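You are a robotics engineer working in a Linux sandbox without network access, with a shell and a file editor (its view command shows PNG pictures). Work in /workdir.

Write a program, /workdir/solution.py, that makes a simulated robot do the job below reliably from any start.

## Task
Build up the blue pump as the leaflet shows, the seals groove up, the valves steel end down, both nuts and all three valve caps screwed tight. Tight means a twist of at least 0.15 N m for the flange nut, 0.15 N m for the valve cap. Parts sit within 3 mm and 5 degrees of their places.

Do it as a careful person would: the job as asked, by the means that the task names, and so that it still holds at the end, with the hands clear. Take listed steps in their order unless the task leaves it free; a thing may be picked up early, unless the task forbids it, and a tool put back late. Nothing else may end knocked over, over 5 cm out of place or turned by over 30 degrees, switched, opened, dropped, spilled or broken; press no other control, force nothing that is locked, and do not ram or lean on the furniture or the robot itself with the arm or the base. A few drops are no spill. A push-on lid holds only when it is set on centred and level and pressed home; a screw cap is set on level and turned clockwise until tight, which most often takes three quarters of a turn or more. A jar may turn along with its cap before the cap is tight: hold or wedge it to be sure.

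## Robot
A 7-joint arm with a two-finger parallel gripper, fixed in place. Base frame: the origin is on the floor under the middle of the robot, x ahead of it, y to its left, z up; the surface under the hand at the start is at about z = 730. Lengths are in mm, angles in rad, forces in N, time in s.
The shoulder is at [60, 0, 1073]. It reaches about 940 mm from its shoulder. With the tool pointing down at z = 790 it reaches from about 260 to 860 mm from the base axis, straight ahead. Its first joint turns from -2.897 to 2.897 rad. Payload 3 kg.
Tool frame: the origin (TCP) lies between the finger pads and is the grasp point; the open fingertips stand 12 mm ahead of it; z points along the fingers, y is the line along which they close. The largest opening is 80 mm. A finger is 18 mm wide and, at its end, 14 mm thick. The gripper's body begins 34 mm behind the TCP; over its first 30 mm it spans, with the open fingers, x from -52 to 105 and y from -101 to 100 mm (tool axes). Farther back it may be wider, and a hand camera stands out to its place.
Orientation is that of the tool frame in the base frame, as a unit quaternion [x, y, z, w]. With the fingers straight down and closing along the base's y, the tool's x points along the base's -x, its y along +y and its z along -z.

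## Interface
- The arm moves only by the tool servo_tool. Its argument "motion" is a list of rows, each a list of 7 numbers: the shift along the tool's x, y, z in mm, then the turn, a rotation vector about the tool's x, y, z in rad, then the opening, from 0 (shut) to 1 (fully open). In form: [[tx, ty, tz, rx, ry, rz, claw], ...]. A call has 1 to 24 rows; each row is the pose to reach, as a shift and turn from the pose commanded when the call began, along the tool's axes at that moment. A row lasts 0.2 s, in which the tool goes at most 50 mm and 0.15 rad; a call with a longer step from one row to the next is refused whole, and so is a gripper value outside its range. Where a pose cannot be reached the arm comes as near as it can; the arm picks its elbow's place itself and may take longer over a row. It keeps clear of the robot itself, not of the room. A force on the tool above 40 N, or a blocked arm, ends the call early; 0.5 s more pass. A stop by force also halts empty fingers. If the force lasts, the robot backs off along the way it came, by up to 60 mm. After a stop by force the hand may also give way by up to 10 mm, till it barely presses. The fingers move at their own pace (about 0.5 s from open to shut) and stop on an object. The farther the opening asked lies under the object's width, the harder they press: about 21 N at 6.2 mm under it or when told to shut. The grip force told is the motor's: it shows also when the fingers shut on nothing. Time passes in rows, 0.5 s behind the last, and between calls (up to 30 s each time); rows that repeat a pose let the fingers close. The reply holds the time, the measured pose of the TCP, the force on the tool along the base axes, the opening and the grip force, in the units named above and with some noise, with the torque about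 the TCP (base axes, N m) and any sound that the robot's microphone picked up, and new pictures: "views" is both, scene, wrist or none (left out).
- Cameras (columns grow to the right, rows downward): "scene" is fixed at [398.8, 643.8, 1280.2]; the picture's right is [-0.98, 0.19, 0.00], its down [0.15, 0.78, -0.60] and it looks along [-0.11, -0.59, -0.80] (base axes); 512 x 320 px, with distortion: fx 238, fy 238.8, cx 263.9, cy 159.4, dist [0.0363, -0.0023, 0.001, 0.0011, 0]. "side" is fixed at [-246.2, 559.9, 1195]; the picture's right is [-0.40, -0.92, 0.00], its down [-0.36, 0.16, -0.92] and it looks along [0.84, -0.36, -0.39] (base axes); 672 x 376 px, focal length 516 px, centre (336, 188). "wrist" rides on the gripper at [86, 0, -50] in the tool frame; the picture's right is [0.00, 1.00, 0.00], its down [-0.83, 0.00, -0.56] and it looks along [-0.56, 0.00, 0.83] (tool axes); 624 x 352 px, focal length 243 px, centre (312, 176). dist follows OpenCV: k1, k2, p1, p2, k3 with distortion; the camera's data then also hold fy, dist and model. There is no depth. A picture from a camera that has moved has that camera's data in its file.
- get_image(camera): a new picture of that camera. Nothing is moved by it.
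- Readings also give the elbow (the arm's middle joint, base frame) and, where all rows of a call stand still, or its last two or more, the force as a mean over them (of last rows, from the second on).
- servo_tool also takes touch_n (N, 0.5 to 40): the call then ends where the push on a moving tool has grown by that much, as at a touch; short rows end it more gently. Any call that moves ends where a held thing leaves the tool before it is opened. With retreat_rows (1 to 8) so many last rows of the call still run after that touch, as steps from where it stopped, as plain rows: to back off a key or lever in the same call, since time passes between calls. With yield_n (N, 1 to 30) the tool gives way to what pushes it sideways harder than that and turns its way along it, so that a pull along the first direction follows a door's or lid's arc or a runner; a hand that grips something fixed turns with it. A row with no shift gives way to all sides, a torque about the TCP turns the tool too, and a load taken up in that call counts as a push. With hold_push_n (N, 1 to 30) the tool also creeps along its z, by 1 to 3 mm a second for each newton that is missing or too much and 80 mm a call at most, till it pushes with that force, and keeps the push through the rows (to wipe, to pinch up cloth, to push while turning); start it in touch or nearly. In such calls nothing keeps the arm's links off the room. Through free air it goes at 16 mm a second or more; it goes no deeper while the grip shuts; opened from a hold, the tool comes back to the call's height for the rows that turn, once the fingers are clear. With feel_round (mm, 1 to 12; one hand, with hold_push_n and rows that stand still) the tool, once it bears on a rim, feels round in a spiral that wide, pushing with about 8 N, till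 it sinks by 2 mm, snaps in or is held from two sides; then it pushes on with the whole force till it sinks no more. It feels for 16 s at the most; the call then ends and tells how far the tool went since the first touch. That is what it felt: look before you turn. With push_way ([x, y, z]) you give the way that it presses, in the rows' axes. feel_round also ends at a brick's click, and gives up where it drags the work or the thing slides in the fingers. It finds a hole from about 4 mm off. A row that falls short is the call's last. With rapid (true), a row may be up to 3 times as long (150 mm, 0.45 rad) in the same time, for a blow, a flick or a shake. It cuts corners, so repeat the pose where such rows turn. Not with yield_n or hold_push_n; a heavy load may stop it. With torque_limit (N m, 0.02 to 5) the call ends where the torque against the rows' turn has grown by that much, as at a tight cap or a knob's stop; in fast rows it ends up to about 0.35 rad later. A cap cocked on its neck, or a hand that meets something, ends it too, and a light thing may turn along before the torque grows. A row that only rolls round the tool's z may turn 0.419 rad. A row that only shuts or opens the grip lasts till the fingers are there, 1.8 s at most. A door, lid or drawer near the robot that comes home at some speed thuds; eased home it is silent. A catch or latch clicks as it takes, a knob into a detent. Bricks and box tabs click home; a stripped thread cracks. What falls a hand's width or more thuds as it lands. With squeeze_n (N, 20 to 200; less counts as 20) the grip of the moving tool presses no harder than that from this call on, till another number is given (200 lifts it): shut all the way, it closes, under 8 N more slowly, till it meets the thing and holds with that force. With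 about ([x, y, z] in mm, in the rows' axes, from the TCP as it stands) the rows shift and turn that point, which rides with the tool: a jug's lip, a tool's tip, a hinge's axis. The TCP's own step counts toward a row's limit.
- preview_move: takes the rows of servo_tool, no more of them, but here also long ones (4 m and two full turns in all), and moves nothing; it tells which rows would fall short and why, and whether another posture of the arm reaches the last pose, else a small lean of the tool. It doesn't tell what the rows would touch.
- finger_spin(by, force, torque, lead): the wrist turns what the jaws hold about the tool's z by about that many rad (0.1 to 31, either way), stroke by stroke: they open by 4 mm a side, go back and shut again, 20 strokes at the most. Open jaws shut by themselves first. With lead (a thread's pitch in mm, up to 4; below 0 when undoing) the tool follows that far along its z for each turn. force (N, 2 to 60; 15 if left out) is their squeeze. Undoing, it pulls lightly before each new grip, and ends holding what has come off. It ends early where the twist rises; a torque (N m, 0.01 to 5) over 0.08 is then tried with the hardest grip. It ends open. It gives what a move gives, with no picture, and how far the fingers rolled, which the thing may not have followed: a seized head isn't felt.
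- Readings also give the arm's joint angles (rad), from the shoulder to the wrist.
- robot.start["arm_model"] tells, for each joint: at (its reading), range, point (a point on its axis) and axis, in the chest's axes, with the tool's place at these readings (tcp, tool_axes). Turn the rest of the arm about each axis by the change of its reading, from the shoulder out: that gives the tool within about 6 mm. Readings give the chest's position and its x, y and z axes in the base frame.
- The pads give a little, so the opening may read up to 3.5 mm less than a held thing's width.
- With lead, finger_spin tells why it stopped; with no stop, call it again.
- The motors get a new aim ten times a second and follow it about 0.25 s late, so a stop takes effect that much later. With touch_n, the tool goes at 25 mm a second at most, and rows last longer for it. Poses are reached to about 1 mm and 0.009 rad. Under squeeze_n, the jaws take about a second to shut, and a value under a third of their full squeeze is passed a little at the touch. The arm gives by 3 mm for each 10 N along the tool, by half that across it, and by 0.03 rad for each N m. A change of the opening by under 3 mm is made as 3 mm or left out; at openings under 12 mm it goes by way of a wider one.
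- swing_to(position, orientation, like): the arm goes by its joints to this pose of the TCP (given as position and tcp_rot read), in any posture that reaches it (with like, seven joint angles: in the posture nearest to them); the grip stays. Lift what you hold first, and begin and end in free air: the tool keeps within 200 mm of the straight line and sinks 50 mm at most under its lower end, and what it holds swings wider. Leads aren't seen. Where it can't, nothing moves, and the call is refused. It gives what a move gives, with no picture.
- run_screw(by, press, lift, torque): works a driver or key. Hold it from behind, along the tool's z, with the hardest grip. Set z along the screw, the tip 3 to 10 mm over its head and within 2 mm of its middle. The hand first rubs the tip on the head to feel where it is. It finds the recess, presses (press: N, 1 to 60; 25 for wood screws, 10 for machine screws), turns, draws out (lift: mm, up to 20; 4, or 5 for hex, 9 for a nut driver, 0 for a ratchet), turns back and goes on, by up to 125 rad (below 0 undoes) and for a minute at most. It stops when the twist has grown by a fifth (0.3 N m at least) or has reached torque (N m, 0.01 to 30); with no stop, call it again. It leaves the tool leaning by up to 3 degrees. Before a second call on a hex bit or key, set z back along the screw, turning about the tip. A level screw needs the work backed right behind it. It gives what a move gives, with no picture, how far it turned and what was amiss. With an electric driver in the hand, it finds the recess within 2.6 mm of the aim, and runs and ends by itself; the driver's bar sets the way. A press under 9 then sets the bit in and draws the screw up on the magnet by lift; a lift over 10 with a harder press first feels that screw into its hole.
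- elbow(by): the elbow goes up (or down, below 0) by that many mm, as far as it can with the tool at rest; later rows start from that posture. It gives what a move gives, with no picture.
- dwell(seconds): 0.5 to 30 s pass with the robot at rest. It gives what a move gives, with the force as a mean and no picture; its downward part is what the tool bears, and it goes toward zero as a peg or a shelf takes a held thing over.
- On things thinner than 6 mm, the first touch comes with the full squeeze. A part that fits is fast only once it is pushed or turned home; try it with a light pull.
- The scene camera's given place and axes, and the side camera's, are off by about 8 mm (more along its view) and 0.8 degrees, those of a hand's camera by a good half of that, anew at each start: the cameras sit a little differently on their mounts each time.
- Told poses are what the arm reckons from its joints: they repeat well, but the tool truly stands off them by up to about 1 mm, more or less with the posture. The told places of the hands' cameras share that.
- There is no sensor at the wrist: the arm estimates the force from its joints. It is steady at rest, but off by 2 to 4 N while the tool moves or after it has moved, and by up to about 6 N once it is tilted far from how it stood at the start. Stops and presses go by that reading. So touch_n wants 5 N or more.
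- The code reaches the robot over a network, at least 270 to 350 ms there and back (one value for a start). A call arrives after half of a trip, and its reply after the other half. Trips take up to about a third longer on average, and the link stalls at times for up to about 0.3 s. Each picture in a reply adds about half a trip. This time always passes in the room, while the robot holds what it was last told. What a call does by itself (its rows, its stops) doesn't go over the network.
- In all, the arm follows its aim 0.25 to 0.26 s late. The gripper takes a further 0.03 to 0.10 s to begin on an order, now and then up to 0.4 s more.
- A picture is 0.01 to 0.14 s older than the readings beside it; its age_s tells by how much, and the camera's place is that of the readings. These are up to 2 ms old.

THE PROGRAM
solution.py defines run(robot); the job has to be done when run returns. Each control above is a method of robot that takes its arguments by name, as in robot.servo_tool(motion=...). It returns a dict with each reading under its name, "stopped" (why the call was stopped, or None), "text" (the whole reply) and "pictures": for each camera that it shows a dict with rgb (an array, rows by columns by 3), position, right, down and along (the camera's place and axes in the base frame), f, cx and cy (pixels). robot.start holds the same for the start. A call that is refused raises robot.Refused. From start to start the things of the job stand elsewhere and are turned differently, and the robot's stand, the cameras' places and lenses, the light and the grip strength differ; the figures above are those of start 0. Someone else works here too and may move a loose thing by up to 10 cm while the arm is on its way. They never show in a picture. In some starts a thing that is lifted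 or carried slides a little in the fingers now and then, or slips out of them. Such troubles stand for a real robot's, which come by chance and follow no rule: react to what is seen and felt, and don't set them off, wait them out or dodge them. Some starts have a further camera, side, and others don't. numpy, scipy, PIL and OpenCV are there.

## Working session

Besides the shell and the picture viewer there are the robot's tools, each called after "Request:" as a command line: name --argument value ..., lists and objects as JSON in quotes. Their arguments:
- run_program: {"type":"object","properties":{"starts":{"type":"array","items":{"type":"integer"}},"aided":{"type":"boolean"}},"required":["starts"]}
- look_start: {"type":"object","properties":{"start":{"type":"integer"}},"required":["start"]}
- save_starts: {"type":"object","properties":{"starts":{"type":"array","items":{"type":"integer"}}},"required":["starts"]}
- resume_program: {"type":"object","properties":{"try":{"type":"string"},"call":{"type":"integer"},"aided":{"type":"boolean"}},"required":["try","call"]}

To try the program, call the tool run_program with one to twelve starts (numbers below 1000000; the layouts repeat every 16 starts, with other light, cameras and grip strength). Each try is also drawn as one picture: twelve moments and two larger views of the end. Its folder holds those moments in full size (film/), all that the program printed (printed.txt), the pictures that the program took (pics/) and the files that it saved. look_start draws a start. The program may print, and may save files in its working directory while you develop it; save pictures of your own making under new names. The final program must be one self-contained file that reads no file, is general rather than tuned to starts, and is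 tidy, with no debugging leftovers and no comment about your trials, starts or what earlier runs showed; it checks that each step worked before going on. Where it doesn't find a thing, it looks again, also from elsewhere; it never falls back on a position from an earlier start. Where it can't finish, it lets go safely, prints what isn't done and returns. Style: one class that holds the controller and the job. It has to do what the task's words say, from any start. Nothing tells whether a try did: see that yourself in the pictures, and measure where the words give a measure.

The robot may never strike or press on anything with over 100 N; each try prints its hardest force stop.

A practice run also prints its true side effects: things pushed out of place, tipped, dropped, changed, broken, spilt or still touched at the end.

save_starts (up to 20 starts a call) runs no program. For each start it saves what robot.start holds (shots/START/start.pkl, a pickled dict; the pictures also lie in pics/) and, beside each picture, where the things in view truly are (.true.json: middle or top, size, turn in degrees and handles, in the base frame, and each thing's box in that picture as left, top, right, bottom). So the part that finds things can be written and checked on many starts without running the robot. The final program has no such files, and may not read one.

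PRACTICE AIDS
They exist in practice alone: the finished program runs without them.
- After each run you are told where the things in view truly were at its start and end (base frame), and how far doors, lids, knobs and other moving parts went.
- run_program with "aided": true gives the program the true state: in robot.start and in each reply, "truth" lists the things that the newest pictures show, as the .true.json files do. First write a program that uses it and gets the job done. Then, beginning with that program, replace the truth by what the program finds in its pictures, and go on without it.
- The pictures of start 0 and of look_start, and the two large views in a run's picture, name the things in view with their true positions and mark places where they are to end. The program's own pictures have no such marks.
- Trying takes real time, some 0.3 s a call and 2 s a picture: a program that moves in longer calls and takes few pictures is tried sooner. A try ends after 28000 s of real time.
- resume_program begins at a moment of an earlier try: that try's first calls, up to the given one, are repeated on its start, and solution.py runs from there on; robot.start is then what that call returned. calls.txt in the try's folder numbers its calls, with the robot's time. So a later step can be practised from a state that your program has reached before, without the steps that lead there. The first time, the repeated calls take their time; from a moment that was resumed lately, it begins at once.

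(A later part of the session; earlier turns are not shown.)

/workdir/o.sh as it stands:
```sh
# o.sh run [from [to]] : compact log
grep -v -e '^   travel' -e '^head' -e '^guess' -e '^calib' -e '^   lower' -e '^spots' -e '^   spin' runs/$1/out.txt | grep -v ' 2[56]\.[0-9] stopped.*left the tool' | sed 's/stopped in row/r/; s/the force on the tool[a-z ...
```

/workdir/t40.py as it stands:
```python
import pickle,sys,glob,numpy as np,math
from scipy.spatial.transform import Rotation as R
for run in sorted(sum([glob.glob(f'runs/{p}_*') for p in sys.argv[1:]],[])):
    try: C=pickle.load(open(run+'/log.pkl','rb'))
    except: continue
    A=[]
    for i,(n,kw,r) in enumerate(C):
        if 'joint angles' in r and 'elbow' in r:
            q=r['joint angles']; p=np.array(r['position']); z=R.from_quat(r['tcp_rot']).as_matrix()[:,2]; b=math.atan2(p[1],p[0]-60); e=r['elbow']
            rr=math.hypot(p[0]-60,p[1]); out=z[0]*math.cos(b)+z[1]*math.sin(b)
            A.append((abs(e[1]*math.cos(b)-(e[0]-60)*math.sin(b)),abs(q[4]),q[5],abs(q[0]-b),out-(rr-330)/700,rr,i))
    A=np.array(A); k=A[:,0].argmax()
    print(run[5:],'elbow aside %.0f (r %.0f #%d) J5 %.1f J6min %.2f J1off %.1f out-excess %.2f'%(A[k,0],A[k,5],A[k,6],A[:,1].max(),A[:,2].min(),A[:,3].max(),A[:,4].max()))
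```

Request:
run_program --starts '[109,112,113,114,115,100,111,103,108,102,110,105]'

```text
start 109: the program ran to its end; ended at 1985 s after 891 calls; force stops 1, the hardest at 40 N; side effects: none; picture: runs/052_start109/film.png
truly, at the start (base frame, mm): alloy pump head middle [326.0, 271.0, 755.0], turned -42.0 degrees; hollow dowel middle [544.0, 312.0, 736.0], turned 15.0 degrees; hollow dowel middle [318.0, 363.0, 736.0], turned -180.0 degrees; seal retainer middle [157.0, 407.0, 735.0], turned -63.0 degrees; cup seal middle [54.0, 439.0, 734.0], turned -47.0 degrees; cage valve middle [502.0, 150.0, 742.0], turned -15.0 degrees; seal retainer middle [319.0, 675.0, 735.0], turned 178.0 degrees; cup seal middle [288.0, 623.0, 734.0], turned 138.0 degrees; cage valve middle [490.0, 223.0, 742.0], turned -20.0 degrees; seal retainer middle [258.0, 471.0, 735.0], turned 151.0 degrees; cup seal middle [412.0, 578.0, 734.0], turned 106.0 degrees; cage valve middle [551.0, 233.0, 742.0], turned -4.0 degrees; flange nut middle [538.0, 99.0, 737.0], turned 40.0 degrees; flange nut middle [598.0, 369.0, 737.0], turned -28.0 degrees; valve cap middle [347.0, 149.0, 739.0], turned -122.0 degrees; valve cap middle [587.0, 199.0, 739.0], turned 43.0 degrees
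truly, at the end (base frame, mm): alloy pump head middle [400.0, 372.0, 818.0], turned -45.0 degrees; hollow dowel middle [334.0, 436.0, 800.0], turned -80.0 degrees; seal retainer middle [435.0, 336.0, 799.0], turned -48.0 degrees; cup seal middle [400.0, 371.0, 808.0], turned -47.0 degrees; cage valve middle [435.0, 336.0, 839.0], turned 56.0 degrees; seal retainer middle [400.0, 371.0, 799.0], turned -102.0 degrees; cup seal middle [435.0, 336.0, 808.0], turned 160.0 degrees; cage valve middle [400.0, 372.0, 839.0], turned 40.0 degrees; seal retainer middle [364.0, 407.0, 799.0], turned -74.0 degrees; cup seal middle [364.0, 407.0, 808.0], turned 170.0 degrees; cage valve middle [364.0, 407.0, 839.0], turned 26.0 degrees; flange nut middle [334.0, 436.0, 850.0], turned -178.0 degrees; flange nut middle [465.0, 306.0, 850.0], turned 1.0 degrees; valve cap middle [435.0, 336.0, 848.0], turned -45.0 degrees; valve cap middle [400.0, 372.0, 848.0], turned -164.0 degrees; valve cap middle [364.0, 407.0, 848.0], turned -105.0 degrees

start 112: the program ran to its end; ended at 2065 s after 953 calls; force stops 0; side effects: none; picture: runs/052_start112/film.png
truly, at the start (base frame, mm): alloy pump head middle [457.0, 164.0, 755.0], turned -46.0 degrees; hollow dowel middle [700.0, 425.0, 736.0], turned 68.0 degrees; hollow dowel middle [496.0, 572.0, 736.0], turned 25.0 degrees; seal retainer middle [376.0, 527.0, 735.0], turned 139.0 degrees; cup seal middle [410.0, 332.0, 734.0], turned 84.0 degrees; cage valve middle [583.0, 69.0, 742.0], turned 85.0 degrees; seal retainer middle [649.0, 455.0, 735.0], turned -154.0 degrees; cup seal middle [449.0, 431.0, 734.0], turned -127.0 degrees; cage valve middle [576.0, 180.0, 742.0], turned -40.0 degrees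; seal retainer middle [467.0, 278.0, 735.0], turned -30.0 degrees; cup seal middle [534.0, 522.0, 734.0], turned -101.0 degrees; cage valve middle [717.0, 342.0, 742.0], turned 15.0 degrees; flange nut middle [750.0, 303.0, 737.0], turned 44.0 degrees; flange nut middle [771.0, 248.0, 737.0], turned -51.0 degrees; valve cap middle [613.0, 14.0, 739.0], turned 90.0 degrees; valve cap middle [689.0, 112.0, 739.0], turned -22.0 degrees
truly, at the end (base frame, mm): alloy pump head middle [577.0, 336.0, 818.0], turned -45.0 degrees; hollow dowel middle [511.0, 401.0, 800.0], turned 133.0 degrees; hollow dowel middle [642.0, 271.0, 800.0], turned 84.0 degrees; seal retainer middle [576.0, 336.0, 799.0], turned 155.0 degrees; cup seal middle [612.0, 300.0, 808.0], turned 161.0 degrees; seal retainer middle [541.0, 371.0, 799.0], turned -99.0 degrees; cup seal middle [541.0, 371.0, 808.0], turned -104.0 degrees; cage valve middle [612.0, 301.0, 839.0], turned 30.0 degrees; seal retainer middle [612.0, 301.0, 799.0], turned 41.0 degrees; cup seal middle [576.0, 336.0, 808.0], turned -23.0 degrees; cage valve middle [541.0, 371.0, 839.0], turned -29.0 degrees; flange nut middle [511.0, 401.0, 850.0], turned 1.0 degrees; flange nut middle [641.0, 271.0, 850.0], turned -59.0 degrees; valve cap middle [577.0, 336.0, 848.0], turned 136.0 degrees; valve cap middle [612.0, 300.0, 848.0], turned 75.0 degrees; valve cap middle [541.0, 371.0, 848.0], turned -43.0 degrees

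start 113: the program ran to its end; ended at 1922 s after 859 calls; force stops 1, the hardest at 40 N; side effects: none; picture: runs/052_start113/film.png
truly, at the start (base frame, mm): alloy pump head middle [484.0, -130.0, 755.0], turned 79.0 degrees; hollow dowel middle [572.0, 179.0, 736.0], turned 87.0 degrees; hollow dowel middle [471.0, 6.0, 736.0], turned -151.0 degrees; seal retainer middle [492.0, 94.0, 735.0], turned -165.0 degrees; cup seal middle [397.0, -13.0, 734.0], turned -1.0 degrees; cage valve middle [637.0, -318.0, 742.0], turned -132.0 degrees; seal retainer middle [400.0, 221.0, 735.0], turned -44.0 degrees; cup seal middle [713.0, 252.0, 734.0], turned 155.0 degrees; cage valve middle [661.0, -228.0, 742.0], turned -175.0 degrees; seal retainer middle [685.0, 79.0, 735.0], turned 40.0 degrees; cup seal middle [618.0, 194.0, 734.0], turned 13.0 degrees; cage valve middle [706.0, -166.0, 742.0], turned -68.0 degrees; flange nut middle [775.0, -242.0, 737.0], turned -50.0 degrees; flange nut middle [705.0, -10.0, 737.0], turned -148.0 degrees; valve cap middle [489.0, -274.0, 739.0], turned 167.0 degrees; valve cap middle [609.0, -255.0, 739.0], turned -133.0 degrees
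truly, at the end (base frame, mm): alloy pump head middle [595.0, -70.0, 818.0], turned 90.0 degrees; hollow dowel middle [595.0, -162.0, 800.0], turned 137.0 degrees; hollow dowel middle [595.0, 22.0, 800.0], turned -26.0 degrees; seal retainer middle [595.0, -20.0, 799.0], turned -165.0 degrees; cup seal middle [595.0, -70.0, 808.0], turned 82.0 degrees; cage valve middle [595.0, -120.0, 839.0], turned -77.0 degrees; seal retainer middle [595.0, -120.0, 799.0], turned -35.0 degrees; cup seal middle [595.0, -20.0, 808.0], turned 82.0 degrees; cage valve middle [595.0, -70.0, 839.0], turned -81.0 degrees; seal retainer middle [595.0, -70.0, 799.0], turned 55.0 degrees; cup seal middle [595.0, -120.0, 808.0], turned 26.0 degrees; cage valve middle [595.0, -20.0, 839.0], turned -4.0 degrees; flange nut middle [595.0, -162.0, 850.0], turned 14.0 degrees; flange nut middle [595.0, 22.0, 850.0], turned 122.0 degrees; valve cap middle [595.0, -120.0, 848.0], turned -90.0 degrees; valve cap middle [595.0, -70.0, 848.0], turned -150.0 degrees

start 114: the program ran to its end; ended at 2049 s after 913 calls; force stops 0; side effects: none; picture: runs/052_start114/film.png
truly, at the start (base frame, mm): alloy pump head middle [336.0, -422.0, 755.0], turned 62.0 degrees; hollow dowel middle [620.0, -505.0, 736.0], turned 34.0 degrees; hollow dowel middle [441.0, -273.0, 736.0], turned -43.0 degrees; seal retainer middle [444.0, -600.0, 735.0], turned -122.0 degrees; cup seal middle [475.0, -147.0, 734.0], turned 62.0 degrees; cage valve middle [239.0, -390.0, 742.0], turned -163.0 degrees; seal retainer middle [723.0, -527.0, 735.0], turned -122.0 degrees; cup seal middle [559.0, -478.0, 734.0], turned 42.0 degrees; cage valve middle [233.0, -630.0, 742.0], turned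 -140.0 degrees; seal retainer middle [496.0, -523.0, 735.0], turned 70.0 degrees; cup seal middle [582.0, -411.0, 734.0], turned -46.0 degrees; cage valve middle [327.0, -689.0, 742.0], turned -80.0 degrees; flange nut middle [517.0, -592.0, 737.0], turned -62.0 degrees; flange nut middle [142.0, -692.0, 737.0], turned 78.0 degrees; valve cap middle [305.0, -328.0, 739.0], turned 5.0 degrees; valve cap middle [235.0, -717.0, 739.0], turned 170.0 degrees
truly, at the end (base frame, mm): alloy pump head middle [406.0, -506.0, 818.0], turned 45.0 degrees; hollow dowel middle [472.0, -441.0, 800.0], turned 124.0 degrees; hollow dowel middle [341.0, -571.0, 800.0], turned -8.0 degrees; seal retainer middle [371.0, -541.0, 799.0], turned 172.0 degrees; cup seal middle [371.0, -541.0, 808.0], turned 82.0 degrees; cage valve middle [371.0, -541.0, 839.0], turned -96.0 degrees; seal retainer middle [407.0, -506.0, 799.0], turned 68.0 degrees; cup seal middle [442.0, -470.0, 808.0], turned 137.0 degrees; cage valve middle [406.0, -506.0, 839.0], turned -71.0 degrees; seal retainer middle [442.0, -470.0, 799.0], turned 36.0 degrees; cup seal middle [407.0, -506.0, 808.0], turned -48.0 degrees; flange nut middle [342.0, -571.0, 850.0], turned 28.0 degrees; flange nut middle [472.0, -441.0, 850.0], turned -90.0 degrees; valve cap middle [371.0, -541.0, 848.0], turned 46.0 degrees; valve cap middle [406.0, -506.0, 848.0], turned -15.0 degrees; valve cap middle [442.0, -471.0, 848.0], turned -73.0 degrees

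start 115: the program ran to its end; ended at 1857 s after 813 calls; force stops 0; side effects: none; picture: runs/052_start115/film.png
truly, at the start (base frame, mm): alloy pump head middle [390.0, 189.0, 755.0], turned 149.0 degrees; hollow dowel middle [621.0, 352.0, 736.0], turned -18.0 degrees; hollow dowel middle [565.0, 392.0, 736.0], turned -132.0 degrees; seal retainer middle [292.0, 361.0, 735.0], turned 112.0 degrees; cup seal middle [218.0, 385.0, 734.0], turned -40.0 degrees; cage valve middle [579.0, 123.0, 742.0], turned -60.0 degrees; seal retainer middle [534.0, 460.0, 735.0], turned 120.0 degrees; cup seal middle [388.0, 434.0, 734.0], turned 52.0 degrees; cage valve middle [560.0, 166.0, 742.0], turned -34.0 degrees; seal retainer middle [421.0, 498.0, 735.0], turned -174.0 degrees; cup seal middle [432.0, 617.0, 734.0], turned 57.0 degrees; cage valve middle [671.0, 277.0, 742.0], turned -24.0 degrees; flange nut middle [762.0, 246.0, 737.0], turned 129.0 degrees; flange nut middle [606.0, 435.0, 737.0], turned -133.0 degrees; valve cap middle [479.0, 65.0, 739.0], turned -70.0 degrees; valve cap middle [499.0, 217.0, 739.0], turned -134.0 degrees
truly, at the end (base frame, mm): alloy pump head middle [506.0, 335.0, 818.0], turned 135.0 degrees; hollow dowel middle [441.0, 401.0, 800.0], turned -138.0 degrees; seal retainer middle [541.0, 300.0, 799.0], turned 152.0 degrees; cup seal middle [541.0, 300.0, 808.0], turned -31.0 degrees; cage valve middle [506.0, 336.0, 839.0], turned 14.0 degrees; seal retainer middle [470.0, 371.0, 799.0], turned 45.0 degrees; cup seal middle [470.0, 371.0, 808.0], turned 103.0 degrees; cage valve middle [541.0, 300.0, 839.0], turned 21.0 degrees; seal retainer middle [506.0, 336.0, 799.0], turned -103.0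 degrees; cup seal middle [506.0, 336.0, 808.0], turned 105.0 degrees; cage valve middle [471.0, 371.0, 839.0], turned 66.0 degrees; flange nut middle [571.0, 271.0, 850.0], turned 177.0 degrees; flange nut middle [441.0, 401.0, 850.0], turned -16.0 degrees; valve cap middle [541.0, 300.0, 848.0], turned 15.0 degrees; valve cap middle [506.0, 335.0, 848.0], turned -46.0 degrees; valve cap middle [471.0, 371.0, 848.0], turned 75.0 degrees

start 100: the program ran to its end; ended at 1989 s after 967 calls; force stops 0; side effects: none; picture: runs/052_start100/film.png
truly, at the start (base frame, mm): alloy pump head middle [396.0, 318.0, 755.0], turned 122.0 degrees; hollow dowel middle [252.0, 416.0, 736.0], turned 127.0 degrees; hollow dowel middle [330.0, 658.0, 736.0], turned 168.0 degrees; seal retainer middle [179.0, 390.0, 735.0], turned -42.0 degrees; cup seal middle [326.0, 243.0, 734.0], turned 125.0 degrees; cage valve middle [487.0, 69.0, 742.0], turned -158.0 degrees; seal retainer middle [480.0, 544.0, 735.0], turned 160.0 degrees; cup seal middle [512.0, 480.0, 734.0], turned -98.0 degrees; cage valve middle [442.0, 143.0, 742.0], turned -130.0 degrees; seal retainer middle [333.0, 521.0, 735.0], turned 14.0 degrees; cup seal middle [388.0, 601.0, 734.0], turned -88.0 degrees; cage valve middle [633.0, 290.0, 742.0], turned -38.0 degrees; flange nut middle [769.0, 303.0, 737.0], turned -59.0 degrees; flange nut middle [705.0, 285.0, 737.0], turned 131.0 degrees; valve cap middle [386.0, 194.0, 739.0], turned -123.0 degrees; valve cap middle [558.0, 53.0, 739.0], turned 10.0 degrees
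truly, at the end (base frame, mm): alloy pump head middle [471.0, 371.0, 818.0], turned 135.0 degrees; hollow dowel middle [536.0, 306.0, 800.0], turned 148.0 degrees; hollow dowel middle [405.0, 437.0, 800.0], turned 177.0 degrees; seal retainer middle [506.0, 336.0, 799.0], turned -27.0 degrees; cup seal middle [470.0, 371.0, 808.0], turned -156.0 degrees; cage valve middle [506.0, 336.0, 839.0], turned -78.0 degrees; seal retainer middle [435.0, 407.0, 799.0], turned -95.0 degrees; cup seal middle [435.0, 407.0, 808.0], turned 157.0 degrees; cage valve middle [470.0, 371.0, 839.0], turned -60.0 degrees; seal retainer middle [470.0, 371.0, 799.0], turned 54.0 degrees; cup seal middle [506.0, 336.0, 808.0], turned -51.0 degrees; cage valve middle [436.0, 407.0, 839.0], turned 62.0 degrees; flange nut middle [405.0, 436.0, 850.0], turned 44.0 degrees; flange nut middle [535.0, 306.0, 850.0], turned 179.0 degrees; valve cap middle [506.0, 336.0, 848.0], turned -45.0 degrees; valve cap middle [471.0, 371.0, 848.0], turned -164.0 degrees

start 111: the program ran to its end; ended at 1891 s after 863 calls; force stops 0; side effects: none; picture: runs/052_start111/film.png
truly, at the start (base frame, mm): alloy pump head middle [421.0, 313.0, 755.0], turned 130.0 degrees; hollow dowel middle [514.0, 299.0, 736.0], turned -142.0 degrees; hollow dowel middle [529.0, 511.0, 736.0], turned 84.0 degrees; seal retainer middle [393.0, 664.0, 735.0], turned 101.0 degrees; cup seal middle [326.0, 445.0, 734.0], turned 34.0 degrees; cage valve middle [580.0, 170.0, 742.0], turned -64.0 degrees; seal retainer middle [581.0, 460.0, 735.0], turned -118.0 degrees; cup seal middle [308.0, 334.0, 734.0], turned -60.0 degrees; cage valve middle [605.0, 202.0, 742.0], turned -13.0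 degrees; seal retainer middle [423.0, 517.0, 735.0], turned -89.0 degrees; cup seal middle [271.0, 482.0, 734.0], turned -174.0 degrees; cage valve middle [554.0, 224.0, 742.0], turned 36.0 degrees; flange nut middle [472.0, 564.0, 737.0], turned 138.0 degrees; flange nut middle [727.0, 223.0, 737.0], turned 66.0 degrees; valve cap middle [419.0, 205.0, 739.0], turned -23.0 degrees; valve cap middle [507.0, 189.0, 739.0], turned -76.0 degrees
truly, at the end (base frame, mm): alloy pump head middle [541.0, 371.0, 818.0], turned 135.0 degrees; hollow dowel middle [476.0, 437.0, 800.0], turned -52.0 degrees; hollow dowel middle [606.0, 306.0, 800.0], turned -171.0 degrees; seal retainer middle [541.0, 372.0, 799.0], turned 107.0 degrees; cup seal middle [541.0, 371.0, 808.0], turned 69.0 degrees; cage valve middle [577.0, 336.0, 839.0], turned 7.0 degrees; seal retainer middle [506.0, 407.0, 799.0], turned -42.0 degrees; cup seal middle [506.0, 407.0, 808.0], turned 29.0 degrees; cage valve middle [541.0, 371.0, 839.0], turned 12.0 degrees; seal retainer middle [576.0, 336.0, 799.0], turned -40.0 degrees; cup seal middle [576.0, 336.0, 808.0], turned -141.0 degrees; cage valve middle [506.0, 407.0, 839.0], turned 87.0 degrees; flange nut middle [476.0, 436.0, 850.0], turned 163.0 degrees; valve cap middle [577.0, 336.0, 848.0], turned 14.0 degrees; valve cap middle [541.0, 371.0, 848.0], turned 16.0 degrees; valve cap middle [506.0, 407.0, 848.0], turned 75.0 degrees

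start 103: the program ran to its end; ended at 1098 s after 642 calls; force stops 1, the hardest at 40 N; side effects: tp seal1 is still touched; picture: runs/052_start103/film.png
truly, at the start (base frame, mm): alloy pump head middle [366.0, -81.0, 755.0], turned -101.0 degrees; hollow dowel middle [657.0, -182.0, 736.0], turned -29.0 degrees; hollow dowel middle [479.0, 179.0, 736.0], turned 80.0 degrees; seal retainer middle [368.0, 172.0, 735.0], turned -3.0 degrees; cup seal middle [429.0, 161.0, 734.0], turned -139.0 degrees; cage valve middle [339.0, -261.0, 742.0], turned 15.0 degrees; seal retainer middle [312.0, 165.0, 735.0], turned 145.0 degrees; cup seal middle [594.0, -133.0, 734.0], turned -108.0 degrees; cage valve middle [490.0, -262.0, 742.0], turned 50.0 degrees; seal retainer middle [505.0, 104.0, 735.0], turned 130.0 degrees; cup seal middle [597.0, 229.0, 734.0], turned 106.0 degrees; cage valve middle [579.0, -84.0, 742.0], turned 38.0 degrees; flange nut middle [540.0, -339.0, 737.0], turned 16.0 degrees; flange nut middle [651.0, -125.0, 737.0], turned -61.0 degrees; valve cap middle [284.0, -113.0, 739.0], turned -77.0 degrees; valve cap middle [391.0, -308.0, 739.0], turned -57.0 degrees
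truly, at the end (base frame, mm): alloy pump head middle [366.0, -81.0, 755.0], turned -101.0 degrees; hollow dowel middle [495.0, 22.0, 800.0], turned 47.0 degrees; hollow dowel middle [495.0, -162.0, 800.0], turned 122.0 degrees; seal retainer middle [495.0, -20.0, 799.0], turned 9.0 degrees; cup seal middle [495.0, -120.0, 808.0], turned -120.0 degrees; cage valve middle [339.0, -261.0, 742.0], turned 15.0 degrees; seal retainer middle [495.0, -120.0, 799.0], turned 144.0 degrees; cup seal middle [454.0, -71.0, 986.0], turned 175.0 degrees; cage valve middle [490.0, -262.0, 742.0], turned 50.0 degrees; seal retainer middle [495.0, -70.0, 799.0], turned -75.0 degrees; cup seal middle [495.0, -70.0, 808.0], turned 120.0 degrees; cage valve middle [579.0, -84.0, 742.0], turned 38.0 degrees; flange nut middle [540.0, -339.0, 737.0], turned 16.0 degrees; flange nut middle [651.0, -125.0, 737.0], turned -61.0 degrees; valve cap middle [284.0, -113.0, 739.0], turned -77.0 degrees; valve cap middle [391.0, -308.0, 739.0], turned -57.0 degrees
Stopped, since it found no way there; nothing moved. Not fitted: 1 x seal, 1 x head, 2 x nut, 3 x valve, 3 x cap.

start 108: the program ran to its end; ended at 2008 s after 890 calls; force stops 1, the hardest at 40 N; side effects: none; picture: runs/052_start108/film.png
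truly, at the start (base frame, mm): alloy pump head middle [360.0, 151.0, 755.0], turned -65.0 degrees; hollow dowel middle [294.0, 522.0, 736.0], turned 141.0 degrees; hollow dowel middle [215.0, 401.0, 736.0], turned -180.0 degrees; seal retainer middle [329.0, 342.0, 735.0], turned 34.0 degrees; cup seal middle [282.0, 312.0, 734.0], turned -100.0 degrees; cage valve middle [486.0, 72.0, 742.0], turned -56.0 degrees; seal retainer middle [268.0, 422.0, 735.0], turned 169.0 degrees; cup seal middle [366.0, 551.0, 734.0], turned 82.0 degrees; cage valve middle [529.0, 142.0, 742.0], turned -6.0 degrees; seal retainer middle [423.0, 233.0, 735.0], turned 141.0 degrees; cup seal middle [513.0, 381.0, 734.0], turned 53.0 degrees; cage valve middle [662.0, 300.0, 742.0], turned -29.0 degrees; flange nut middle [589.0, 372.0, 737.0], turned 178.0 degrees; flange nut middle [763.0, 170.0, 737.0], turned 101.0 degrees; valve cap middle [609.0, -4.0, 739.0], turned -133.0 degrees; valve cap middle [591.0, 55.0, 739.0], turned -32.0 degrees
truly, at the end (base frame, mm): alloy pump head middle [471.0, 300.0, 818.0], turned -45.0 degrees; hollow dowel middle [536.0, 235.0, 800.0], turned 150.0 degrees; hollow dowel middle [406.0, 366.0, 800.0], turned 147.0 degrees; seal retainer middle [470.0, 301.0, 799.0], turned -56.0 degrees; cup seal middle [470.0, 300.0, 808.0], turned -14.0 degrees; cage valve middle [506.0, 265.0, 839.0], turned 24.0 degrees; seal retainer middle [506.0, 265.0, 799.0], turned -165.0 degrees; cup seal middle [506.0, 265.0, 808.0], turned 109.0 degrees; cage valve middle [471.0, 301.0, 839.0], turned 74.0 degrees; seal retainer middle [435.0, 336.0, 799.0], turned -119.0 degrees; cup seal middle [435.0, 336.0, 808.0], turned -45.0 degrees; cage valve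 middle [436.0, 336.0, 839.0], turned 57.0 degrees; flange nut middle [405.0, 366.0, 850.0], turned -75.0 degrees; flange nut middle [535.0, 235.0, 850.0], turned -62.0 degrees; valve cap middle [435.0, 336.0, 848.0], turned 91.0 degrees; valve cap middle [506.0, 265.0, 848.0], turned 135.0 degrees

start 102: the program ran to its end; ended at 3128 s after 1541 calls; force stops 0; side effects: tp cap2 on the floor; picture: runs/052_start102/film.png
truly, at the start (base frame, mm): alloy pump head middle [430.0, -301.0, 755.0], turned -137.0 degrees; hollow dowel middle [672.0, -352.0, 736.0], turned 158.0 degrees; hollow dowel middle [611.0, -365.0, 736.0], turned 168.0 degrees; seal retainer middle [380.0, -243.0, 735.0], turned 56.0 degrees; cup seal middle [579.0, -279.0, 734.0], turned 130.0 degrees; cage valve middle [288.0, -395.0, 742.0], turned -103.0 degrees; seal retainer middle [169.0, -440.0, 735.0], turned 126.0 degrees; cup seal middle [593.0, -513.0, 734.0], turned -82.0 degrees; cage valve middle [297.0, -628.0, 742.0], turned -118.0 degrees; seal retainer middle [532.0, -559.0, 735.0], turned -113.0 degrees; cup seal middle [720.0, -455.0, 734.0], turned 108.0 degrees; cage valve middle [432.0, -646.0, 742.0], turned -75.0 degrees; flange nut middle [235.0, -601.0, 737.0], turned -84.0 degrees; flange nut middle [332.0, -692.0, 737.0], turned 110.0 degrees; valve cap middle [295.0, -477.0, 739.0], turned -98.0 degrees; valve cap middle [195.0, -553.0, 739.0], turned -134.0 degrees
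truly, at the end (base frame, mm): alloy pump head middle [442.0, -471.0, 818.0], turned -135.0 degrees; hollow dowel middle [377.0, -536.0, 800.0], turned -172.0 degrees; hollow dowel middle [507.0, -405.0, 800.0], turned -130.0 degrees; seal retainer middle [442.0, -470.0, 799.0], turned 139.0 degrees; cup seal middle [406.0, -506.0, 808.0], turned 158.0 degrees; cage valve middle [406.0, -506.0, 839.0], turned -42.0 degrees; seal retainer middle [407.0, -506.0, 799.0], turned -159.0 degrees; cup seal middle [442.0, -470.0, 808.0], turned 37.0 degrees; cage valve middle [477.0, -435.0, 839.0], turned -67.0 degrees; seal retainer middle [477.0, -435.0, 799.0], turned -40.0 degrees; cup seal middle [477.0, -435.0, 808.0], turned -146.0 degrees; cage valve middle [442.0, -471.0, 839.0], turned -11.0 degrees; flange nut middle [377.0, -535.0, 850.0], turned -31.0 degrees; flange nut middle [507.0, -405.0, 850.0], turned -150.0 degrees; valve cap middle [442.0, -471.0, 848.0], turned -15.0 degrees; valve cap middle [406.0, -506.0, 848.0], turned -75.0 degrees
Stopped, since no cap could be picked up. Not fitted: 1 x cap.

start 110: the program ran to its end; ended at 3818 s after 1961 calls; force stops 0; side effects: tp cap0 on the floor; picture: runs/052_start110/film.png
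truly, at the start (base frame, mm): alloy pump head middle [445.0, 205.0, 755.0], turned -45.0 degrees; hollow dowel middle [603.0, 374.0, 736.0], turned 62.0 degrees; hollow dowel middle [334.0, 477.0, 736.0], turned -135.0 degrees; seal retainer middle [361.0, 381.0, 735.0], turned -48.0 degrees; cup seal middle [248.0, 301.0, 734.0], turned 125.0 degrees; cage valve middle [638.0, 18.0, 742.0], turned -45.0 degrees; seal retainer middle [348.0, 216.0, 735.0], turned -31.0 degrees; cup seal middle [476.0, 459.0, 734.0], turned 159.0 degrees; cage valve middle [702.0, 145.0, 742.0], turned 29.0 degrees; seal retainer middle [224.0, 388.0, 735.0], turned -3.0 degrees; cup seal middle [651.0, 345.0, 734.0], turned -39.0 degrees; cage valve middle [677.0, 217.0, 742.0], turned -44.0 degrees; flange nut middle [776.0, 186.0, 737.0], turned -93.0 degrees; flange nut middle [869.0, 238.0, 737.0], turned 32.0 degrees; valve cap middle [425.0, 118.0, 739.0], turned 58.0 degrees; valve cap middle [643.0, 189.0, 739.0], turned 108.0 degrees
truly, at the end (base frame, mm): alloy pump head middle [541.0, 301.0, 818.0], turned -45.0 degrees; hollow dowel middle [476.0, 366.0, 800.0], turned -22.0 degrees; hollow dowel middle [606.0, 236.0, 800.0], turned -102.0 degrees; seal retainer middle [506.0, 336.0, 799.0], turned 75.0 degrees; cup seal middle [576.0, 265.0, 808.0], turned 157.0 degrees; cage valve middle [541.0, 301.0, 839.0], turned -92.0 degrees; seal retainer middle [541.0, 301.0, 799.0], turned 76.0 degrees; cup seal middle [541.0, 301.0, 808.0], turned 169.0 degrees; cage valve middle [577.0, 265.0, 839.0], turned 84.0 degrees; seal retainer middle [576.0, 265.0, 799.0], turned 22.0 degrees; cup seal middle [506.0, 336.0, 808.0], turned -115.0 degrees; cage valve middle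 [506.0, 336.0, 839.0], turned 71.0 degrees; flange nut middle [606.0, 235.0, 850.0], turned -61.0 degrees; flange nut middle [476.0, 366.0, 850.0], turned -121.0 degrees; valve cap middle [653.0, -72.0, 9.0], turned 19.0 degrees; valve cap middle [541.0, 301.0, 848.0], turned -165.0 degrees
Stopped, since no cap could be picked up. Not fitted: 1 x cap.

start 105: the program ran to its end; ended at 1053 s after 661 calls; force stops 0; side effects: none; picture: runs/052_start105/film.png
truly, at the start (base frame, mm): alloy pump head middle [304.0, 409.0, 755.0], turned -175.0 degrees; hollow dowel middle [84.0, 612.0, 736.0], turned -134.0 degrees; hollow dowel middle [80.0, 512.0, 736.0], turned -94.0 degrees; seal retainer middle [161.0, 442.0, 735.0], turned 177.0 degrees; cup seal middle [128.0, 366.0, 734.0], turned 111.0 degrees; cage valve middle [521.0, 496.0, 742.0], turned 13.0 degrees; seal retainer middle [282.0, 477.0, 735.0], turned -177.0 degrees; cup seal middle [120.0, 543.0, 734.0], turned -1.0 degrees; cage valve middle [507.0, 441.0, 742.0], turned 64.0 degrees; seal retainer middle [358.0, 655.0, 735.0], turned -93.0 degrees; cup seal middle [224.0, 685.0, 734.0], turned -109.0 degrees; cage valve middle [415.0, 643.0, 742.0], turned -107.0 degrees; flange nut middle [464.0, 629.0, 737.0], turned 132.0 degrees; flange nut middle [304.0, 657.0, 737.0], turned 124.0 degrees; valve cap middle [582.0, 451.0, 739.0], turned -62.0 degrees; valve cap middle [426.0, 472.0, 739.0], turned 18.0 degrees
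truly, at the end (base frame, mm): alloy pump head middle [405.0, 365.0, 755.0], turned -180.0 degrees; hollow dowel middle [412.0, 545.0, 800.0], turned -89.0 degrees; hollow dowel middle [228.0, 545.0, 800.0], turned -99.0 degrees; seal retainer middle [370.0, 545.0, 799.0], turned 177.0 degrees; cup seal middle [128.0, 366.0, 734.0], turned 111.0 degrees; cage valve middle [521.0, 496.0, 742.0], turned 13.0 degrees; seal retainer middle [88.0, 198.0, 62.0], turned 121.0 degrees; cup seal middle [120.0, 543.0, 734.0], turned -1.0 degrees; cage valve middle [507.0, 441.0, 742.0], turned 64.0 degrees; seal retainer middle [320.0, 545.0, 799.0], turned 116.0 degrees; cup seal middle [224.0, 685.0, 734.0], turned -109.0 degrees; cage valve middle [415.0, 643.0, 742.0], turned -107.0 degrees; flange nut middle [464.0, 629.0, 737.0], turned 132.0 degrees; flange nut middle [303.0, 657.0, 737.0], turned 125.0 degrees; valve cap middle [582.0, 451.0, 739.0], turned -62.0 degrees; valve cap middle [426.0, 472.0, 739.0], turned 18.0 degrees
Stopped, since no retainer could be picked up. Not fitted: 1 x retainer, 3 x seal, 1 x head, 2 x nut, 3 x valve, 3 x cap.
```

```bash
cd /workdir; for s in 103 102 110 105; do echo "=== $s"; grep -nE "!!|FAILED|MISSED|RIM|REFUSED|inspect|straighten|->|aside" runs/052_start$s/out.txt | grep -v ' 2[56]\.[0-9] stopped.*left the tool' | cut -c1-170 | head -40; done; python3 t40.py 052
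```

```text
=== 103
19:  RIM (0, 0) 855.0
22:  RIM (1.3, 0) 855.1
35:  RIM (0, 0) 854.8
38:  RIM (1.3, 0) 855.1
46:  MISSED 0.0 20.9
56:inspect 188 [328.23 119.74] 4 ('retainer', 0.0, array([327.89, 119.72]), np.float64(0.0), np.float64(0.7)) None
67:  RIM (0, 0) 819.5
70:  RIM (1.3, 0) 818.7
84:  RIM (0, 0) 819.6
108:  !! 334 [496.1, -119.2, 823.6] 21.0 stopped in row 16: the force on the tool passed its limit at 40 N (the
128:  MISSED 26.5 0.5
134:straighten 406 [-2.7  -0.3   2.32  2.4   0.36  0.12 -3.06]
135:   -> [-0.17 -0.35 -0.01  2.64 -0.    0.84 -0.79] [ 0.6  -0.45  0.  ] 3.0  70.0
140:inspect 424 [ 595.83 -131.63] 4 ('seal', 0.0, array([ 595.01, -131.63]), np.float64(0.0), np.float64(0.72)) None
146:  MISSED 26.2 0.1
156:inspect 478 [ 595.64 -131.55] 4 ('seal', 0.0, array([ 595.41, -131.57]), np.float64(0.0), np.float64(0.74)) None
158:straighten 479 [-1.37  0.61  1.17  2.17 -0.76  0.87 -2.88]
159:   -> [-0.17 -0.35 -0.    2.63  0.    0.85 -0.8 ] [-0.1  -0.05  0.1 ] 5.5  39.0
170:  !! sound 525 heard: thud
174:inspect 536 [360.99 308.8 ] 3 None None
179:inspect 553 [ 518.29 -180.79] 4 None None
180:inspect 553 [801.06 281.97] 0 [] []
182:straighten 559 [-0.73  0.04  1.26  2.56  0.48  0.58  1.29]
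183:   -> [-0.17 -0.34 -0.01  2.64  0.    0.84 -0.79] [ 0.4  -0.05 -0.5 ] 1.8  69.8
187:inspect 573 [436.14 252.  ] 4 None None
197:inspect 617 [ 674.18 -284.64] 4 ('seal', 3.14, array([ 673.32, -285.39]), np.float64(0.0), np.float64(0.62)) None
204:aside 631 [395.56  94.89 730.  ] 2.1 12
206:  inhand aside w 26.2 f 0.1
207:straighten 638 [ 2.7   0.46 -2.03  2.84 -0.75  0.75 -0.88]
208:  !! reach 638 [396.0, 95.6, 968.7] [2.815, 0.602, -2.129, 2.854, -0.572, 0.784, -1.077]
209:  !! reach 639 [395.8, 95.3, 969.3] [2.817, 0.604, -2.131, 2.854, -0.572, 0.787, -1.079]
210:REFUSED swing_to it found no way there; nothing moved
=== 102
56:aside 184 [ 221.07 -439.05  730.  ] -0.44 12
58:  inhand aside w 31.2 f 29.1
107:aside 290 [ 221.07 -439.05  730.  ] -0.26 12
109:  inhand aside w 26.1 f 0.9
181:inspect 495 [ 348.89 -642.31] 4 ('nut', 0.0, array([ 348.84, -642.67]), np.float64(-0.01), np.float64(0.77)) None
309:aside 821 [ 355.39 -383.81  730.  ] -0.26 12
310:  !! 822 [345.5, -478.1, 903.8] 0.0 stopped in row 10: the held thing left the tool; the commanded pose is
311:  !! sound 822 heard: thud
312:  !! sound 823 heard: thud
314:  inhand aside w 0.0 f 22.6
321:inspect 869 [ 625.39 -201.21] 4 None None
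326:inspect 886 [ 678.46 -254.21] 4 None None
333:inspect 930 [ 376.72 -566.23] 4 None None
334:inspect 930 [ 388.25 -914.12] 0 [] []
339:inspect 947 [ 625.39 -201.21] 4 None None
344:inspect 964 [ 678.46 -254.21] 4 None None
351:inspect 1008 [ 376.72 -566.23] 4 None None
356:inspect 1025 [ 625.39 -201.21] 4 None None
361:inspect 1042 [ 678.46 -254.21] 4 None None
368:inspect 1086 [ 625.39 -201.21] 4 None None
373:inspect 1103 [ 678.46 -254.21] 4 None None
380:inspect 1147 [ 376.72 -566.23] 4 None None
385:inspect 1164 [ 625.39 -201.21] 4 None None
386:straighten 1165 [-1.23  0.61  0.96  1.99 -0.65  0.89 -2.27]
387:   -> [-0.87  0.13 -0.03  2.1   0.01  0.92 -0.8 ] [ 0.09 -0.34  0.5 ] 2.3  69.7
392:inspect 1183 [ 678.46 -254.21] 4 None None
399:inspect 1227 [ 376.72 -566.23] 4 None None
404:inspect 1244 [ 625.39 -201.21] 4 None None
409:inspect 1261 [ 678.46 -254.21] 4 None None
416:inspect 1305 [ 625.39 -201.21] 4 None None
421:inspect 1322 [ 678.46 -254.21] 4 None None
428:inspect 1366 [ 376.72 -566.23] 4 None None
433:inspect 1383 [ 625.39 -201.21] 4 None None
434:straighten 1384 [-1.21  0.59  0.93  1.99 -0.62  0.87 -2.29]
435:   -> [-0.89  0.13 -0.01  2.09 -0.    0.92 -0.79] [ 0.09 -0.04 -0.6 ] 2.2  69.7
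440:inspect 1402 [ 678.46 -254.21] 4 None None
447:inspect 1446 [ 376.72 -566.23] 4 None None
452:inspect 1463 [ 625.39 -201.21] 4 None None
457:inspect 1480 [ 678.46 -254.21] 4 None None
464:inspect 1524 [ 625.39 -201.21] 4 None None
=== 110
19:  RIM (0, 0) 855.1
22:  RIM (1.3, 0) 854.9
35:  RIM (0, 0) 855.0
60:inspect 201 [414.51 302.11] 4 ('retainer', 0.0, array([413.98, 302.28]), np.float64(0.0), np.float64(0.67)) None
67:  !! 214 [346.9, 215.4, 892.8] 0.0 stopped in row 5: the held thing left the tool; the commanded pose is 
74:FAILED retainer 0.0 233
84:inspect 276 [343.75 213.73] 4 ('retainer', 0.0, array([343.96, 212.86]), np.float64(0.0), np.float64(0.74)) None
103:aside 312 [591.34 113.75 730.  ] 2.01 12
105:  inhand aside w 30.9 f 34.7
114:  !! 332 [592.5, 112.9, 870.5] 0.0 stopped in row 4: the held thing left the tool; the commanded pose is 
121:FAILED retainer 50.0 346
131:inspect 389 [635.45 125.93] 4 ('retainer', 0.0, array([635.37, 126.01]), np.float64(0.0), np.float64(0.75)) None
149:  !! 425 [247.3, 300.4, 743.7] 24.8 stopped in row 4: the held thing left the tool; the commanded pose is 
221:  RIM (0, 0) 854.6
224:  RIM (1.3, 0) 855.1
259:aside 684 [454.23 214.25 730.  ] 1.31 11.5
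261:  inhand aside w 16.3 f 35.2
317:  !! 848 [620.5, 64.9, 905.0] 0.0 stopped in row 4: the held thing left the tool; the commanded pose is 
318:  !! sound 848 heard: thud
323:FAILED valve 0.0 860
330:inspect 903 [704.5 156.1] 4 ('valve', 1.57, array([703.47, 155.82]), np.float64(4.16), np.float64(0.55)) None
337:aside 915 [424.52 204.38 730.  ] 5.15 8.5
339:  inhand aside w 14.6 f 34.8
347:inspect 972 [423.46 207.65] 4 ('valve', 0.0, array([423.53, 207.52]), np.float64(0.0), np.float64(0.58)) None
378:  !! 1043 [424.2, 117.6, 900.6] 0.0 stopped in row 5: the held thing left the tool; the commanded pose is 
379:  !! sound 1044 heard: thud, thud
384:FAILED cap -50.0 1054
385:straighten 1055 [-0.43  0.46  0.95  2.08 -0.5   0.85 -1.55]
386:   -> [ 0.25  0.03  0.29  2.23 -0.01  0.88 -0.79] [-0.25 -0.2  -0.3 ] 2.7  0.0
393:inspect 1100 [271.98 484.49] 4 None None
394:straighten 1101 [ 0.16  0.35  0.99  2.28 -0.46  0.71 -2.44]
395:   -> [ 0.51  0.03  0.04  2.23 -0.01  0.89 -0.79] [0.15 0.   0.  ] 2.6  70.0
400:inspect 1119 [325.05 537.49] 4 None None
401:inspect 1119 [554.99 733.2 ] 0 [] []
434:aside 1199 [454.23 214.25 730.  ] 1.48 12
436:  inhand aside w 23.5 f 34.9
440:straighten 1209 [-0.52 -0.04  1.    2.63  0.9   0.48 -1.8 ]
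441:   -> [ 0.36  0.03  0.18  2.23 -0.01  0.89 -0.78] [-0.15  0.1   0.3 ] 3.2  39.4
472:inspect 1324 [635.26 236.76] 4 None None
473:inspect 1324 [882.83 353.97] 0 [] []
=== 105
45:  !! 145 [358.6, 653.4, 885.7] 0.0 stopped in row 5: the held thing left the tool; the commanded pose is 
52:FAILED retainer 0.0 159
62:inspect 208 [ 43.06 746.41] 4 None None
65:inspect 222 [ 41.11 772.42] 2 ('retainer', 1.57, array([ 40.77, 760.35]), np.float64(3.13), np.float64(0.5)) None
73:aside 240 [406.27 363.66 730.  ] 3.14 12
75:  inhand aside w 47.3 f 33.0
85:aside 263 [250.39 421.99 730.  ] 1.92 11.5
86:  !! 263 [283.2, 473.6, 883.7] 0.0 stopped in row 5: the held thing left the tool; the commanded pose is 
87:  !! sound 264 heard: thud
89:  inhand aside w 0.0 f 23.6
99:inspect 315 [235.39 725.05] 4 ('retainer', 0.0, array([235.55, 724.3 ]), np.float64(0.0), np.float64(0.77)) None
112:aside 351 [252.39 421.98 730.  ] 1.92 10
114:  inhand aside w 30.8 f 33.2
152:straighten 525 [ 0.25  0.93  0.93  1.55 -1.22  0.77 -2.17]
153:   -> [ 1.12  0.13 -0.03  2.09  0.    0.92 -0.79] [ 0.04 -0.34 -0.4 ] 3.0  0.0
052_start100 elbow aside 124 (r 655 #911) J5 1.0 J6min -0.01 J1off 1.0 out-excess 0.02
052_start102 elbow aside 136 (r 606 #16) J5 1.0 J6min 0.04 J1off 1.0 out-excess -0.04
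052_start103 elbow aside 221 (r 349 #634) J5 1.6 J6min -0.06 J1off 2.5 out-excess 0.25
052_start105 elbow aside 163 (r 634 #519) J5 1.3 J6min -0.13 J1off 1.5 out-excess 0.04
052_start108 elbow aside 142 (r 388 #405) J5 1.7 J6min -0.19 J1off 1.0 out-excess 0.11
052_start109 elbow aside 141 (r 380 #825) J5 1.0 J6min -0.21 J1off 1.1 out-excess 0.10
052_start110 elbow aside 158 (r 418 #925) J5 1.2 J6min -0.08 J1off 1.8 out-excess 0.05
052_start111 elbow aside 109 (r 603 #571) J5 0.7 J6min 0.04 J1off 0.7 out-excess -0.05
052_start112 elbow aside 106 (r 604 #636) J5 0.7 J6min 0.19 J1off 1.0 out-excess -0.05
052_start113 elbow aside 124 (r 539 #368) J5 1.3 J6min -0.04 J1off 1.3 out-excess 0.05
052_start114 elbow aside 127 (r 696 #467) J5 1.2 J6min 0.16 J1off 0.8 out-excess -0.05
052_start115 elbow aside 154 (r 415 #298) J5 1.1 J6min 0.11 J1off 2.0 out-excess 0.02
```

```bash
cd /workdir; sed -n 96,215p runs/052_start103/out.txt | grep -v -e '^head' -e '^spots' | sed 's/stopped in row/r/; s/the force on the tool[a-z ]*/F /; s/ est .*//; s/  */ /g' | cut -c1-165; cat jt.py
```

```text
 lower -0.4 False [-2.1 -1.5 -0.2]
 seen 0.58
pick 298 seal [429.96 162.09] yaw 1.22 [0. 0. 0.] 12
 travel [ 0.24 0.11 -0.9 ] [-0.32 0.33 0.59 2.65 -0.67 0.29 -0.33]
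 refind seal [-0.61 0.38] str 0.78 share 0.79 None
 down [-0.56 -0.17 0.1 ] 
 shut [-0.06 -0.17 -0.2 ] 26.5 1.4 
 inhand shut w 26.5 f 1.4
 travel [-0.13 0.54 -0.1 ] [-0.8 0.14 0.51 2.56 -0.17 0.45 -1.72]
 inhand hover w 26.5 f 1.7
 lower 1.3 False [-0.7 -1.9 3.4]
 lower -0.3 False [-1.2 -0.9 3.4]
 !! 334 [496.1, -119.2, 823.6] 21.0 r 16: F 40 N (the
 lower 4.1 True [-1. -0.2 3.4]
 lower 4.0 True [-2. -0.4 4.6]
 press -0.5
pick 337 seal [597.77 229.88] yaw 1.4 [0. 0. 0.] 12
 travel [ 0.63 -1.18 0.6 ] [-0.14 0.65 0.53 2.05 -0.58 0.59 -0.61]
 refind seal [-0.23 0.1 ] str 0.77 share 0.74 None
 down [-0.05 -0.28 0.4 ] 
 shut [-0.05 -0.78 0.5 ] 26.5 1.4 
 inhand shut w 26.5 f 1.4
 travel [0.6 1.04 0.1 ] [-0.77 0.12 0.59 2.59 -0.17 0.46 -1.59]
 inhand hover w 26.5 f 1.2
 lower 0.8 False [-1.5 -0.8 2.2]
 lower 3.1 False [-3.3 0.9 8.9]
 lower 3.9 True [-2.2 -0.4 3.8]
 press -0.6
pick 368 seal [ 594.97 -131.15] yaw 2.62 [0. 0. 0.] 11.5
 travel [ 0.63 0.95 -0.2 ] [-0.78 0.58 0.5 2.17 -0.56 0.52 -2.47]
 refind seal [ 0.55 -0.96] str 0.71 share 0.63 None
 down [ 0.28 -0.09 -0.1 ] 
 MISSED 26.5 0.5
 travel [-0.2 0.88 1.4 ] [-0.89 -0.3 0.76 2.72 0.33 0.66 -0.41]
things cap(393,-307) nut(652,-123) val(491,-260) nut(541,-338) val(580,-82) val(340,-260) cap(624,-67) cap(286,-112) hea(367,-80) unk(596,-132) str(436,252)1.5 str(5
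straighten 406 [-2.7 -0.3 2.32 2.4 0.36 0.12 -3.06]
 -> [-0.17 -0.35 -0.01 2.64 -0. 0.84 -0.79] [ 0.6 -0.45 0. ] 3.0 70.0
 travel [ 0.87 0.63 -0.6 ] [-0.22 0.41 -0.02 2.21 0.01 0.52 1.32]
 travel [ 0.57 -0.47 -0.1 ] [-0.35 0.64 0.13 1.94 -0.2 0.87 -0.09]
 travel [ 0.27 -0.07 -0.5 ] [-0.53 0.5 0.27 2.19 -0.28 0.47 -1.22]
 travel [-0.43 -0.17 -0.4 ] [-0.72 0.61 0.44 2.16 -0.55 0.48 -3. ]
inspect 424 [ 595.83 -131.63] 4 ('seal', 0.0, array([ 595.01, -131.63]), np.float64(0.0), np.float64(0.72)) None
pick 424 seal [ 595.01 -131.63] yaw 2.97 [0. 0. 0.] 8.5
 travel [0.49 0.03 0.3 ] [-0.73 0.56 0.45 2.18 -0.5 0.5 -2.85]
 refind seal [0.27 0.01] str 0.73 share 0.66 None
 down [ 0.22 -0.37 0. ] 
 !! 432 [595.5, -132.1, 743.6] 26.2 r 2: the held thing left the tool; the commanded pose is 
 MISSED 26.2 0.1
 travel [ 0.2 0.88 -0.3 ] [-0.81 -0.27 0.68 2.73 0.29 0.65 -0.39]
things cap(393,-307) nut(652,-123) val(491,-260) nut(541,-338) val(580,-82) val(340,-260) cap(624,-67) cap(286,-112) hea(368,-80) unk(596,-132) str(436,252)1.5 str(5
 travel [-0.04 0.35 0.1 ] [-0.59 0.44 0.34 2.21 -0.28 0.53 1.53]
 travel [ 0.46 0.95 -0.7 ] [-0.71 0.71 0.5 1.93 -0.5 0.93 0.11]
 travel [-0.44 0.55 -0.9 ] [-0.91 0.61 0.63 2.16 -0.66 0.58 -0.96]
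 travel [0.66 0.45 0.1 ] [-1.13 0.83 0.85 2.1 -1.02 0.71 -2.73]
inspect 478 [ 595.64 -131.55] 4 ('seal', 0.0, array([ 595.41, -131.57]), np.float64(0.0), np.float64(0.74)) None
pick 478 seal [ 595.41 -131.57] yaw 2.44 [ 0. -0.2 0. ] 11.5
straighten 479 [-1.37 0.61 1.17 2.17 -0.76 0.87 -2.88]
 -> [-0.17 -0.35 -0. 2.63 0. 0.85 -0.8 ] [-0.1 -0.05 0.1 ] 5.5 39.0
 travel [0.59 0.07 1.05] [-0.22 0.54 -0.03 2.06 0.15 0.72 -2.82]
 refind seal [ 0.37 -0.49] str 0.77 share 0.62 None
 down [ 0.12 -0.74 0.45] 
 shut [-0.08 -0.44 -0.15] 26.2 1.0 
 inhand shut w 26.2 f 1.0
 travel [-0.3 -0.72 0.2 ] [-0.15 -0.22 -0.03 2.73 -0. 0.64 -0.18]
things cap(393,-307) nut(652,-123) val(491,-260) nut(541,-338) val(580,-82) val(340,-260) cap(624,-67) cap(286,-112) hea(367,-80) str(436,252)1.5 str(511,252)1.5 unk
 !! sound 525 heard: thud
 travel [-0.39 -0.7 0. ] [ 0.33 0.3 0.39 2.6 -0.39 0.29 0.67]
 travel [-0.29 -0.5 0.3 ] [ 0.26 0.04 0.53 2.63 -0.04 0.47 -0.74]
 travel [0.01 0.5 0.2 ] [ 0.43 0.29 0.31 2.6 -0.33 0.28 -2.5 ]
inspect 536 [360.99 308.8 ] 3 None None
 travel [-0.49 0.59 0.4 ] [-0.59 0.3 0.2 2.42 -0.13 0.43 1.29]
 travel [ 0.11 0.59 -0.1 ] [-0.68 0.3 0.28 2.42 -0.21 0.43 -0.22]
 travel [-0.59 0.39 -0.3 ] [-0.8 0.32 0.39 2.41 -0.28 0.45 -1.75]
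 travel [-0.29 0.19 -0.1 ] [-0.86 0.33 0.44 2.41 -0.33 0.45 -2.88]
inspect 553 [ 518.29 -180.79] 4 None None
inspect 553 [801.06 281.97] 0 [] []
 travel [0.16 0.6 0.2 ] [-0.29 0.43 0.75 2.56 0.04 0.26 1.54]
straighten 559 [-0.73 0.04 1.26 2.56 0.48 0.58 1.29]
 -> [-0.17 -0.34 -0.01 2.64 0. 0.84 -0.79] [ 0.4 -0.05 -0.5 ] 1.8 69.8
 travel [ 0.26 0.1 -0.2 ] [ 0.07 0.1 0.51 2.56 -0.1 0.5 0.66]
 travel [ 0.46 -1.2 1. ] [ 0.17 0.33 0.36 2.53 -0.38 0.33 -0.71]
 travel [-0.64 0.2 -0.2 ] [ 0.06 0.1 0.52 2.56 -0.1 0.5 -2.48]
inspect 573 [436.14 252. ] 4 None None
 travel [-0.2 -0.32 -0.9 ] [-0.67 -0.25 0.52 2.73 0.21 0.64 -0.33]
things cap(393,-307) nut(652,-123) val(491,-260) nut(541,-338) val(580,-82) val(340,-260) cap(624,-67) cap(286,-112) hea(368,-80) unk(674,-285) str(436,252)1.5 str(5
 travel [0.22 1.14 0. ] [-0.51 0.7 0.09 1.69 -0.08 0.75 1.58]
 travel [ 0.52 -1.26 0.4 ] [-0.76 0.86 0.36 1.64 -0.42 0.72 -0.19]
 travel [ 0.72 -0.56 -0.6 ] [-0.93 0.81 0.58 1.66 -0.56 0.84 -1.28]
 travel [ 0.72 -0.56 1.2 ] [-1.08 0.93 0.64 1.79 -1.11 0.45 -2.47]
inspect 617 [ 674.18 -284.64] 4 ('seal', 3.14, array([ 673.32, -285.39]), np.float64(0.0), np.float64(0.62)) None
pick 617 seal [ 673.32 -285.39] yaw 6.28 [ 0. -0.5 0. ] 11.5
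 travel [ 1.08 -0.31 -0.9 ] [-0.88 0.78 0.42 1.99 -0.13 0.01 -0.51]
 down [ 0.18 0.59 -0.7 ] 
 shut [-0.32 -0.01 0.4 ] 26.2 0.8 
 inhand shut w 26.2 f 0.8
aside 631 [395.56 94.89 730. ] 2.1 12
 travel [ 0.44 0.21 -0.98] [ 1.76 0.66 -1.04 2.73 -0.85 0.42 -0.5 ]
 inhand aside w 26.2 f 0.1
straighten 638 [ 2.7 0.46 -2.03 2.84 -0.75 0.75 -0.88]
 !! reach 638 [396.0, 95.6, 968.7] [2.815, 0.602, -2.129, 2.854, -0.572, 0.784, -1.077]
 !! reach 639 [395.8, 95.3, 969.3] [2.817, 0.604, -2.131, 2.854, -0.572, 0.787, -1.079]
REFUSED swing_to it found no way there; nothing moved
wall 1067.67 cpu 50.88
import pickle,sys,numpy as np,math
from scipy.spatial.transform import Rotation as R
np.set_printoptions(precision=2,suppress=True,linewidth=200)
C=pickle.load(open(f'runs/{sys.argv[1]}/log.pkl','rb'))
last=None
for i,(n,kw,r) in enumerate(C):
    if int(sys.argv[2])<=i<=int(sys.argv[3]) and 'joint angles' in r:
        q=np.array(r['joint angles'])
        if last is not None and abs(q-last).max()<0.12: continue
        last=q; p=np.array(r['position']); z=R.from_quat(r['tcp_rot']).as_matrix()[:,2]; b=math.atan2(p[1],p[0]-60)
        print(i,p.round(),'r',round(math.hypot(p[0]-60,p[1])),'b %.2f out %.2f lat %.2f'%(b,z[0]*math.cos(b)+z[1]*math.sin(b),z[1]*math.cos(b)-z[0]*math.sin(b)),q,np.round(r.get('elbow',[0])))
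```

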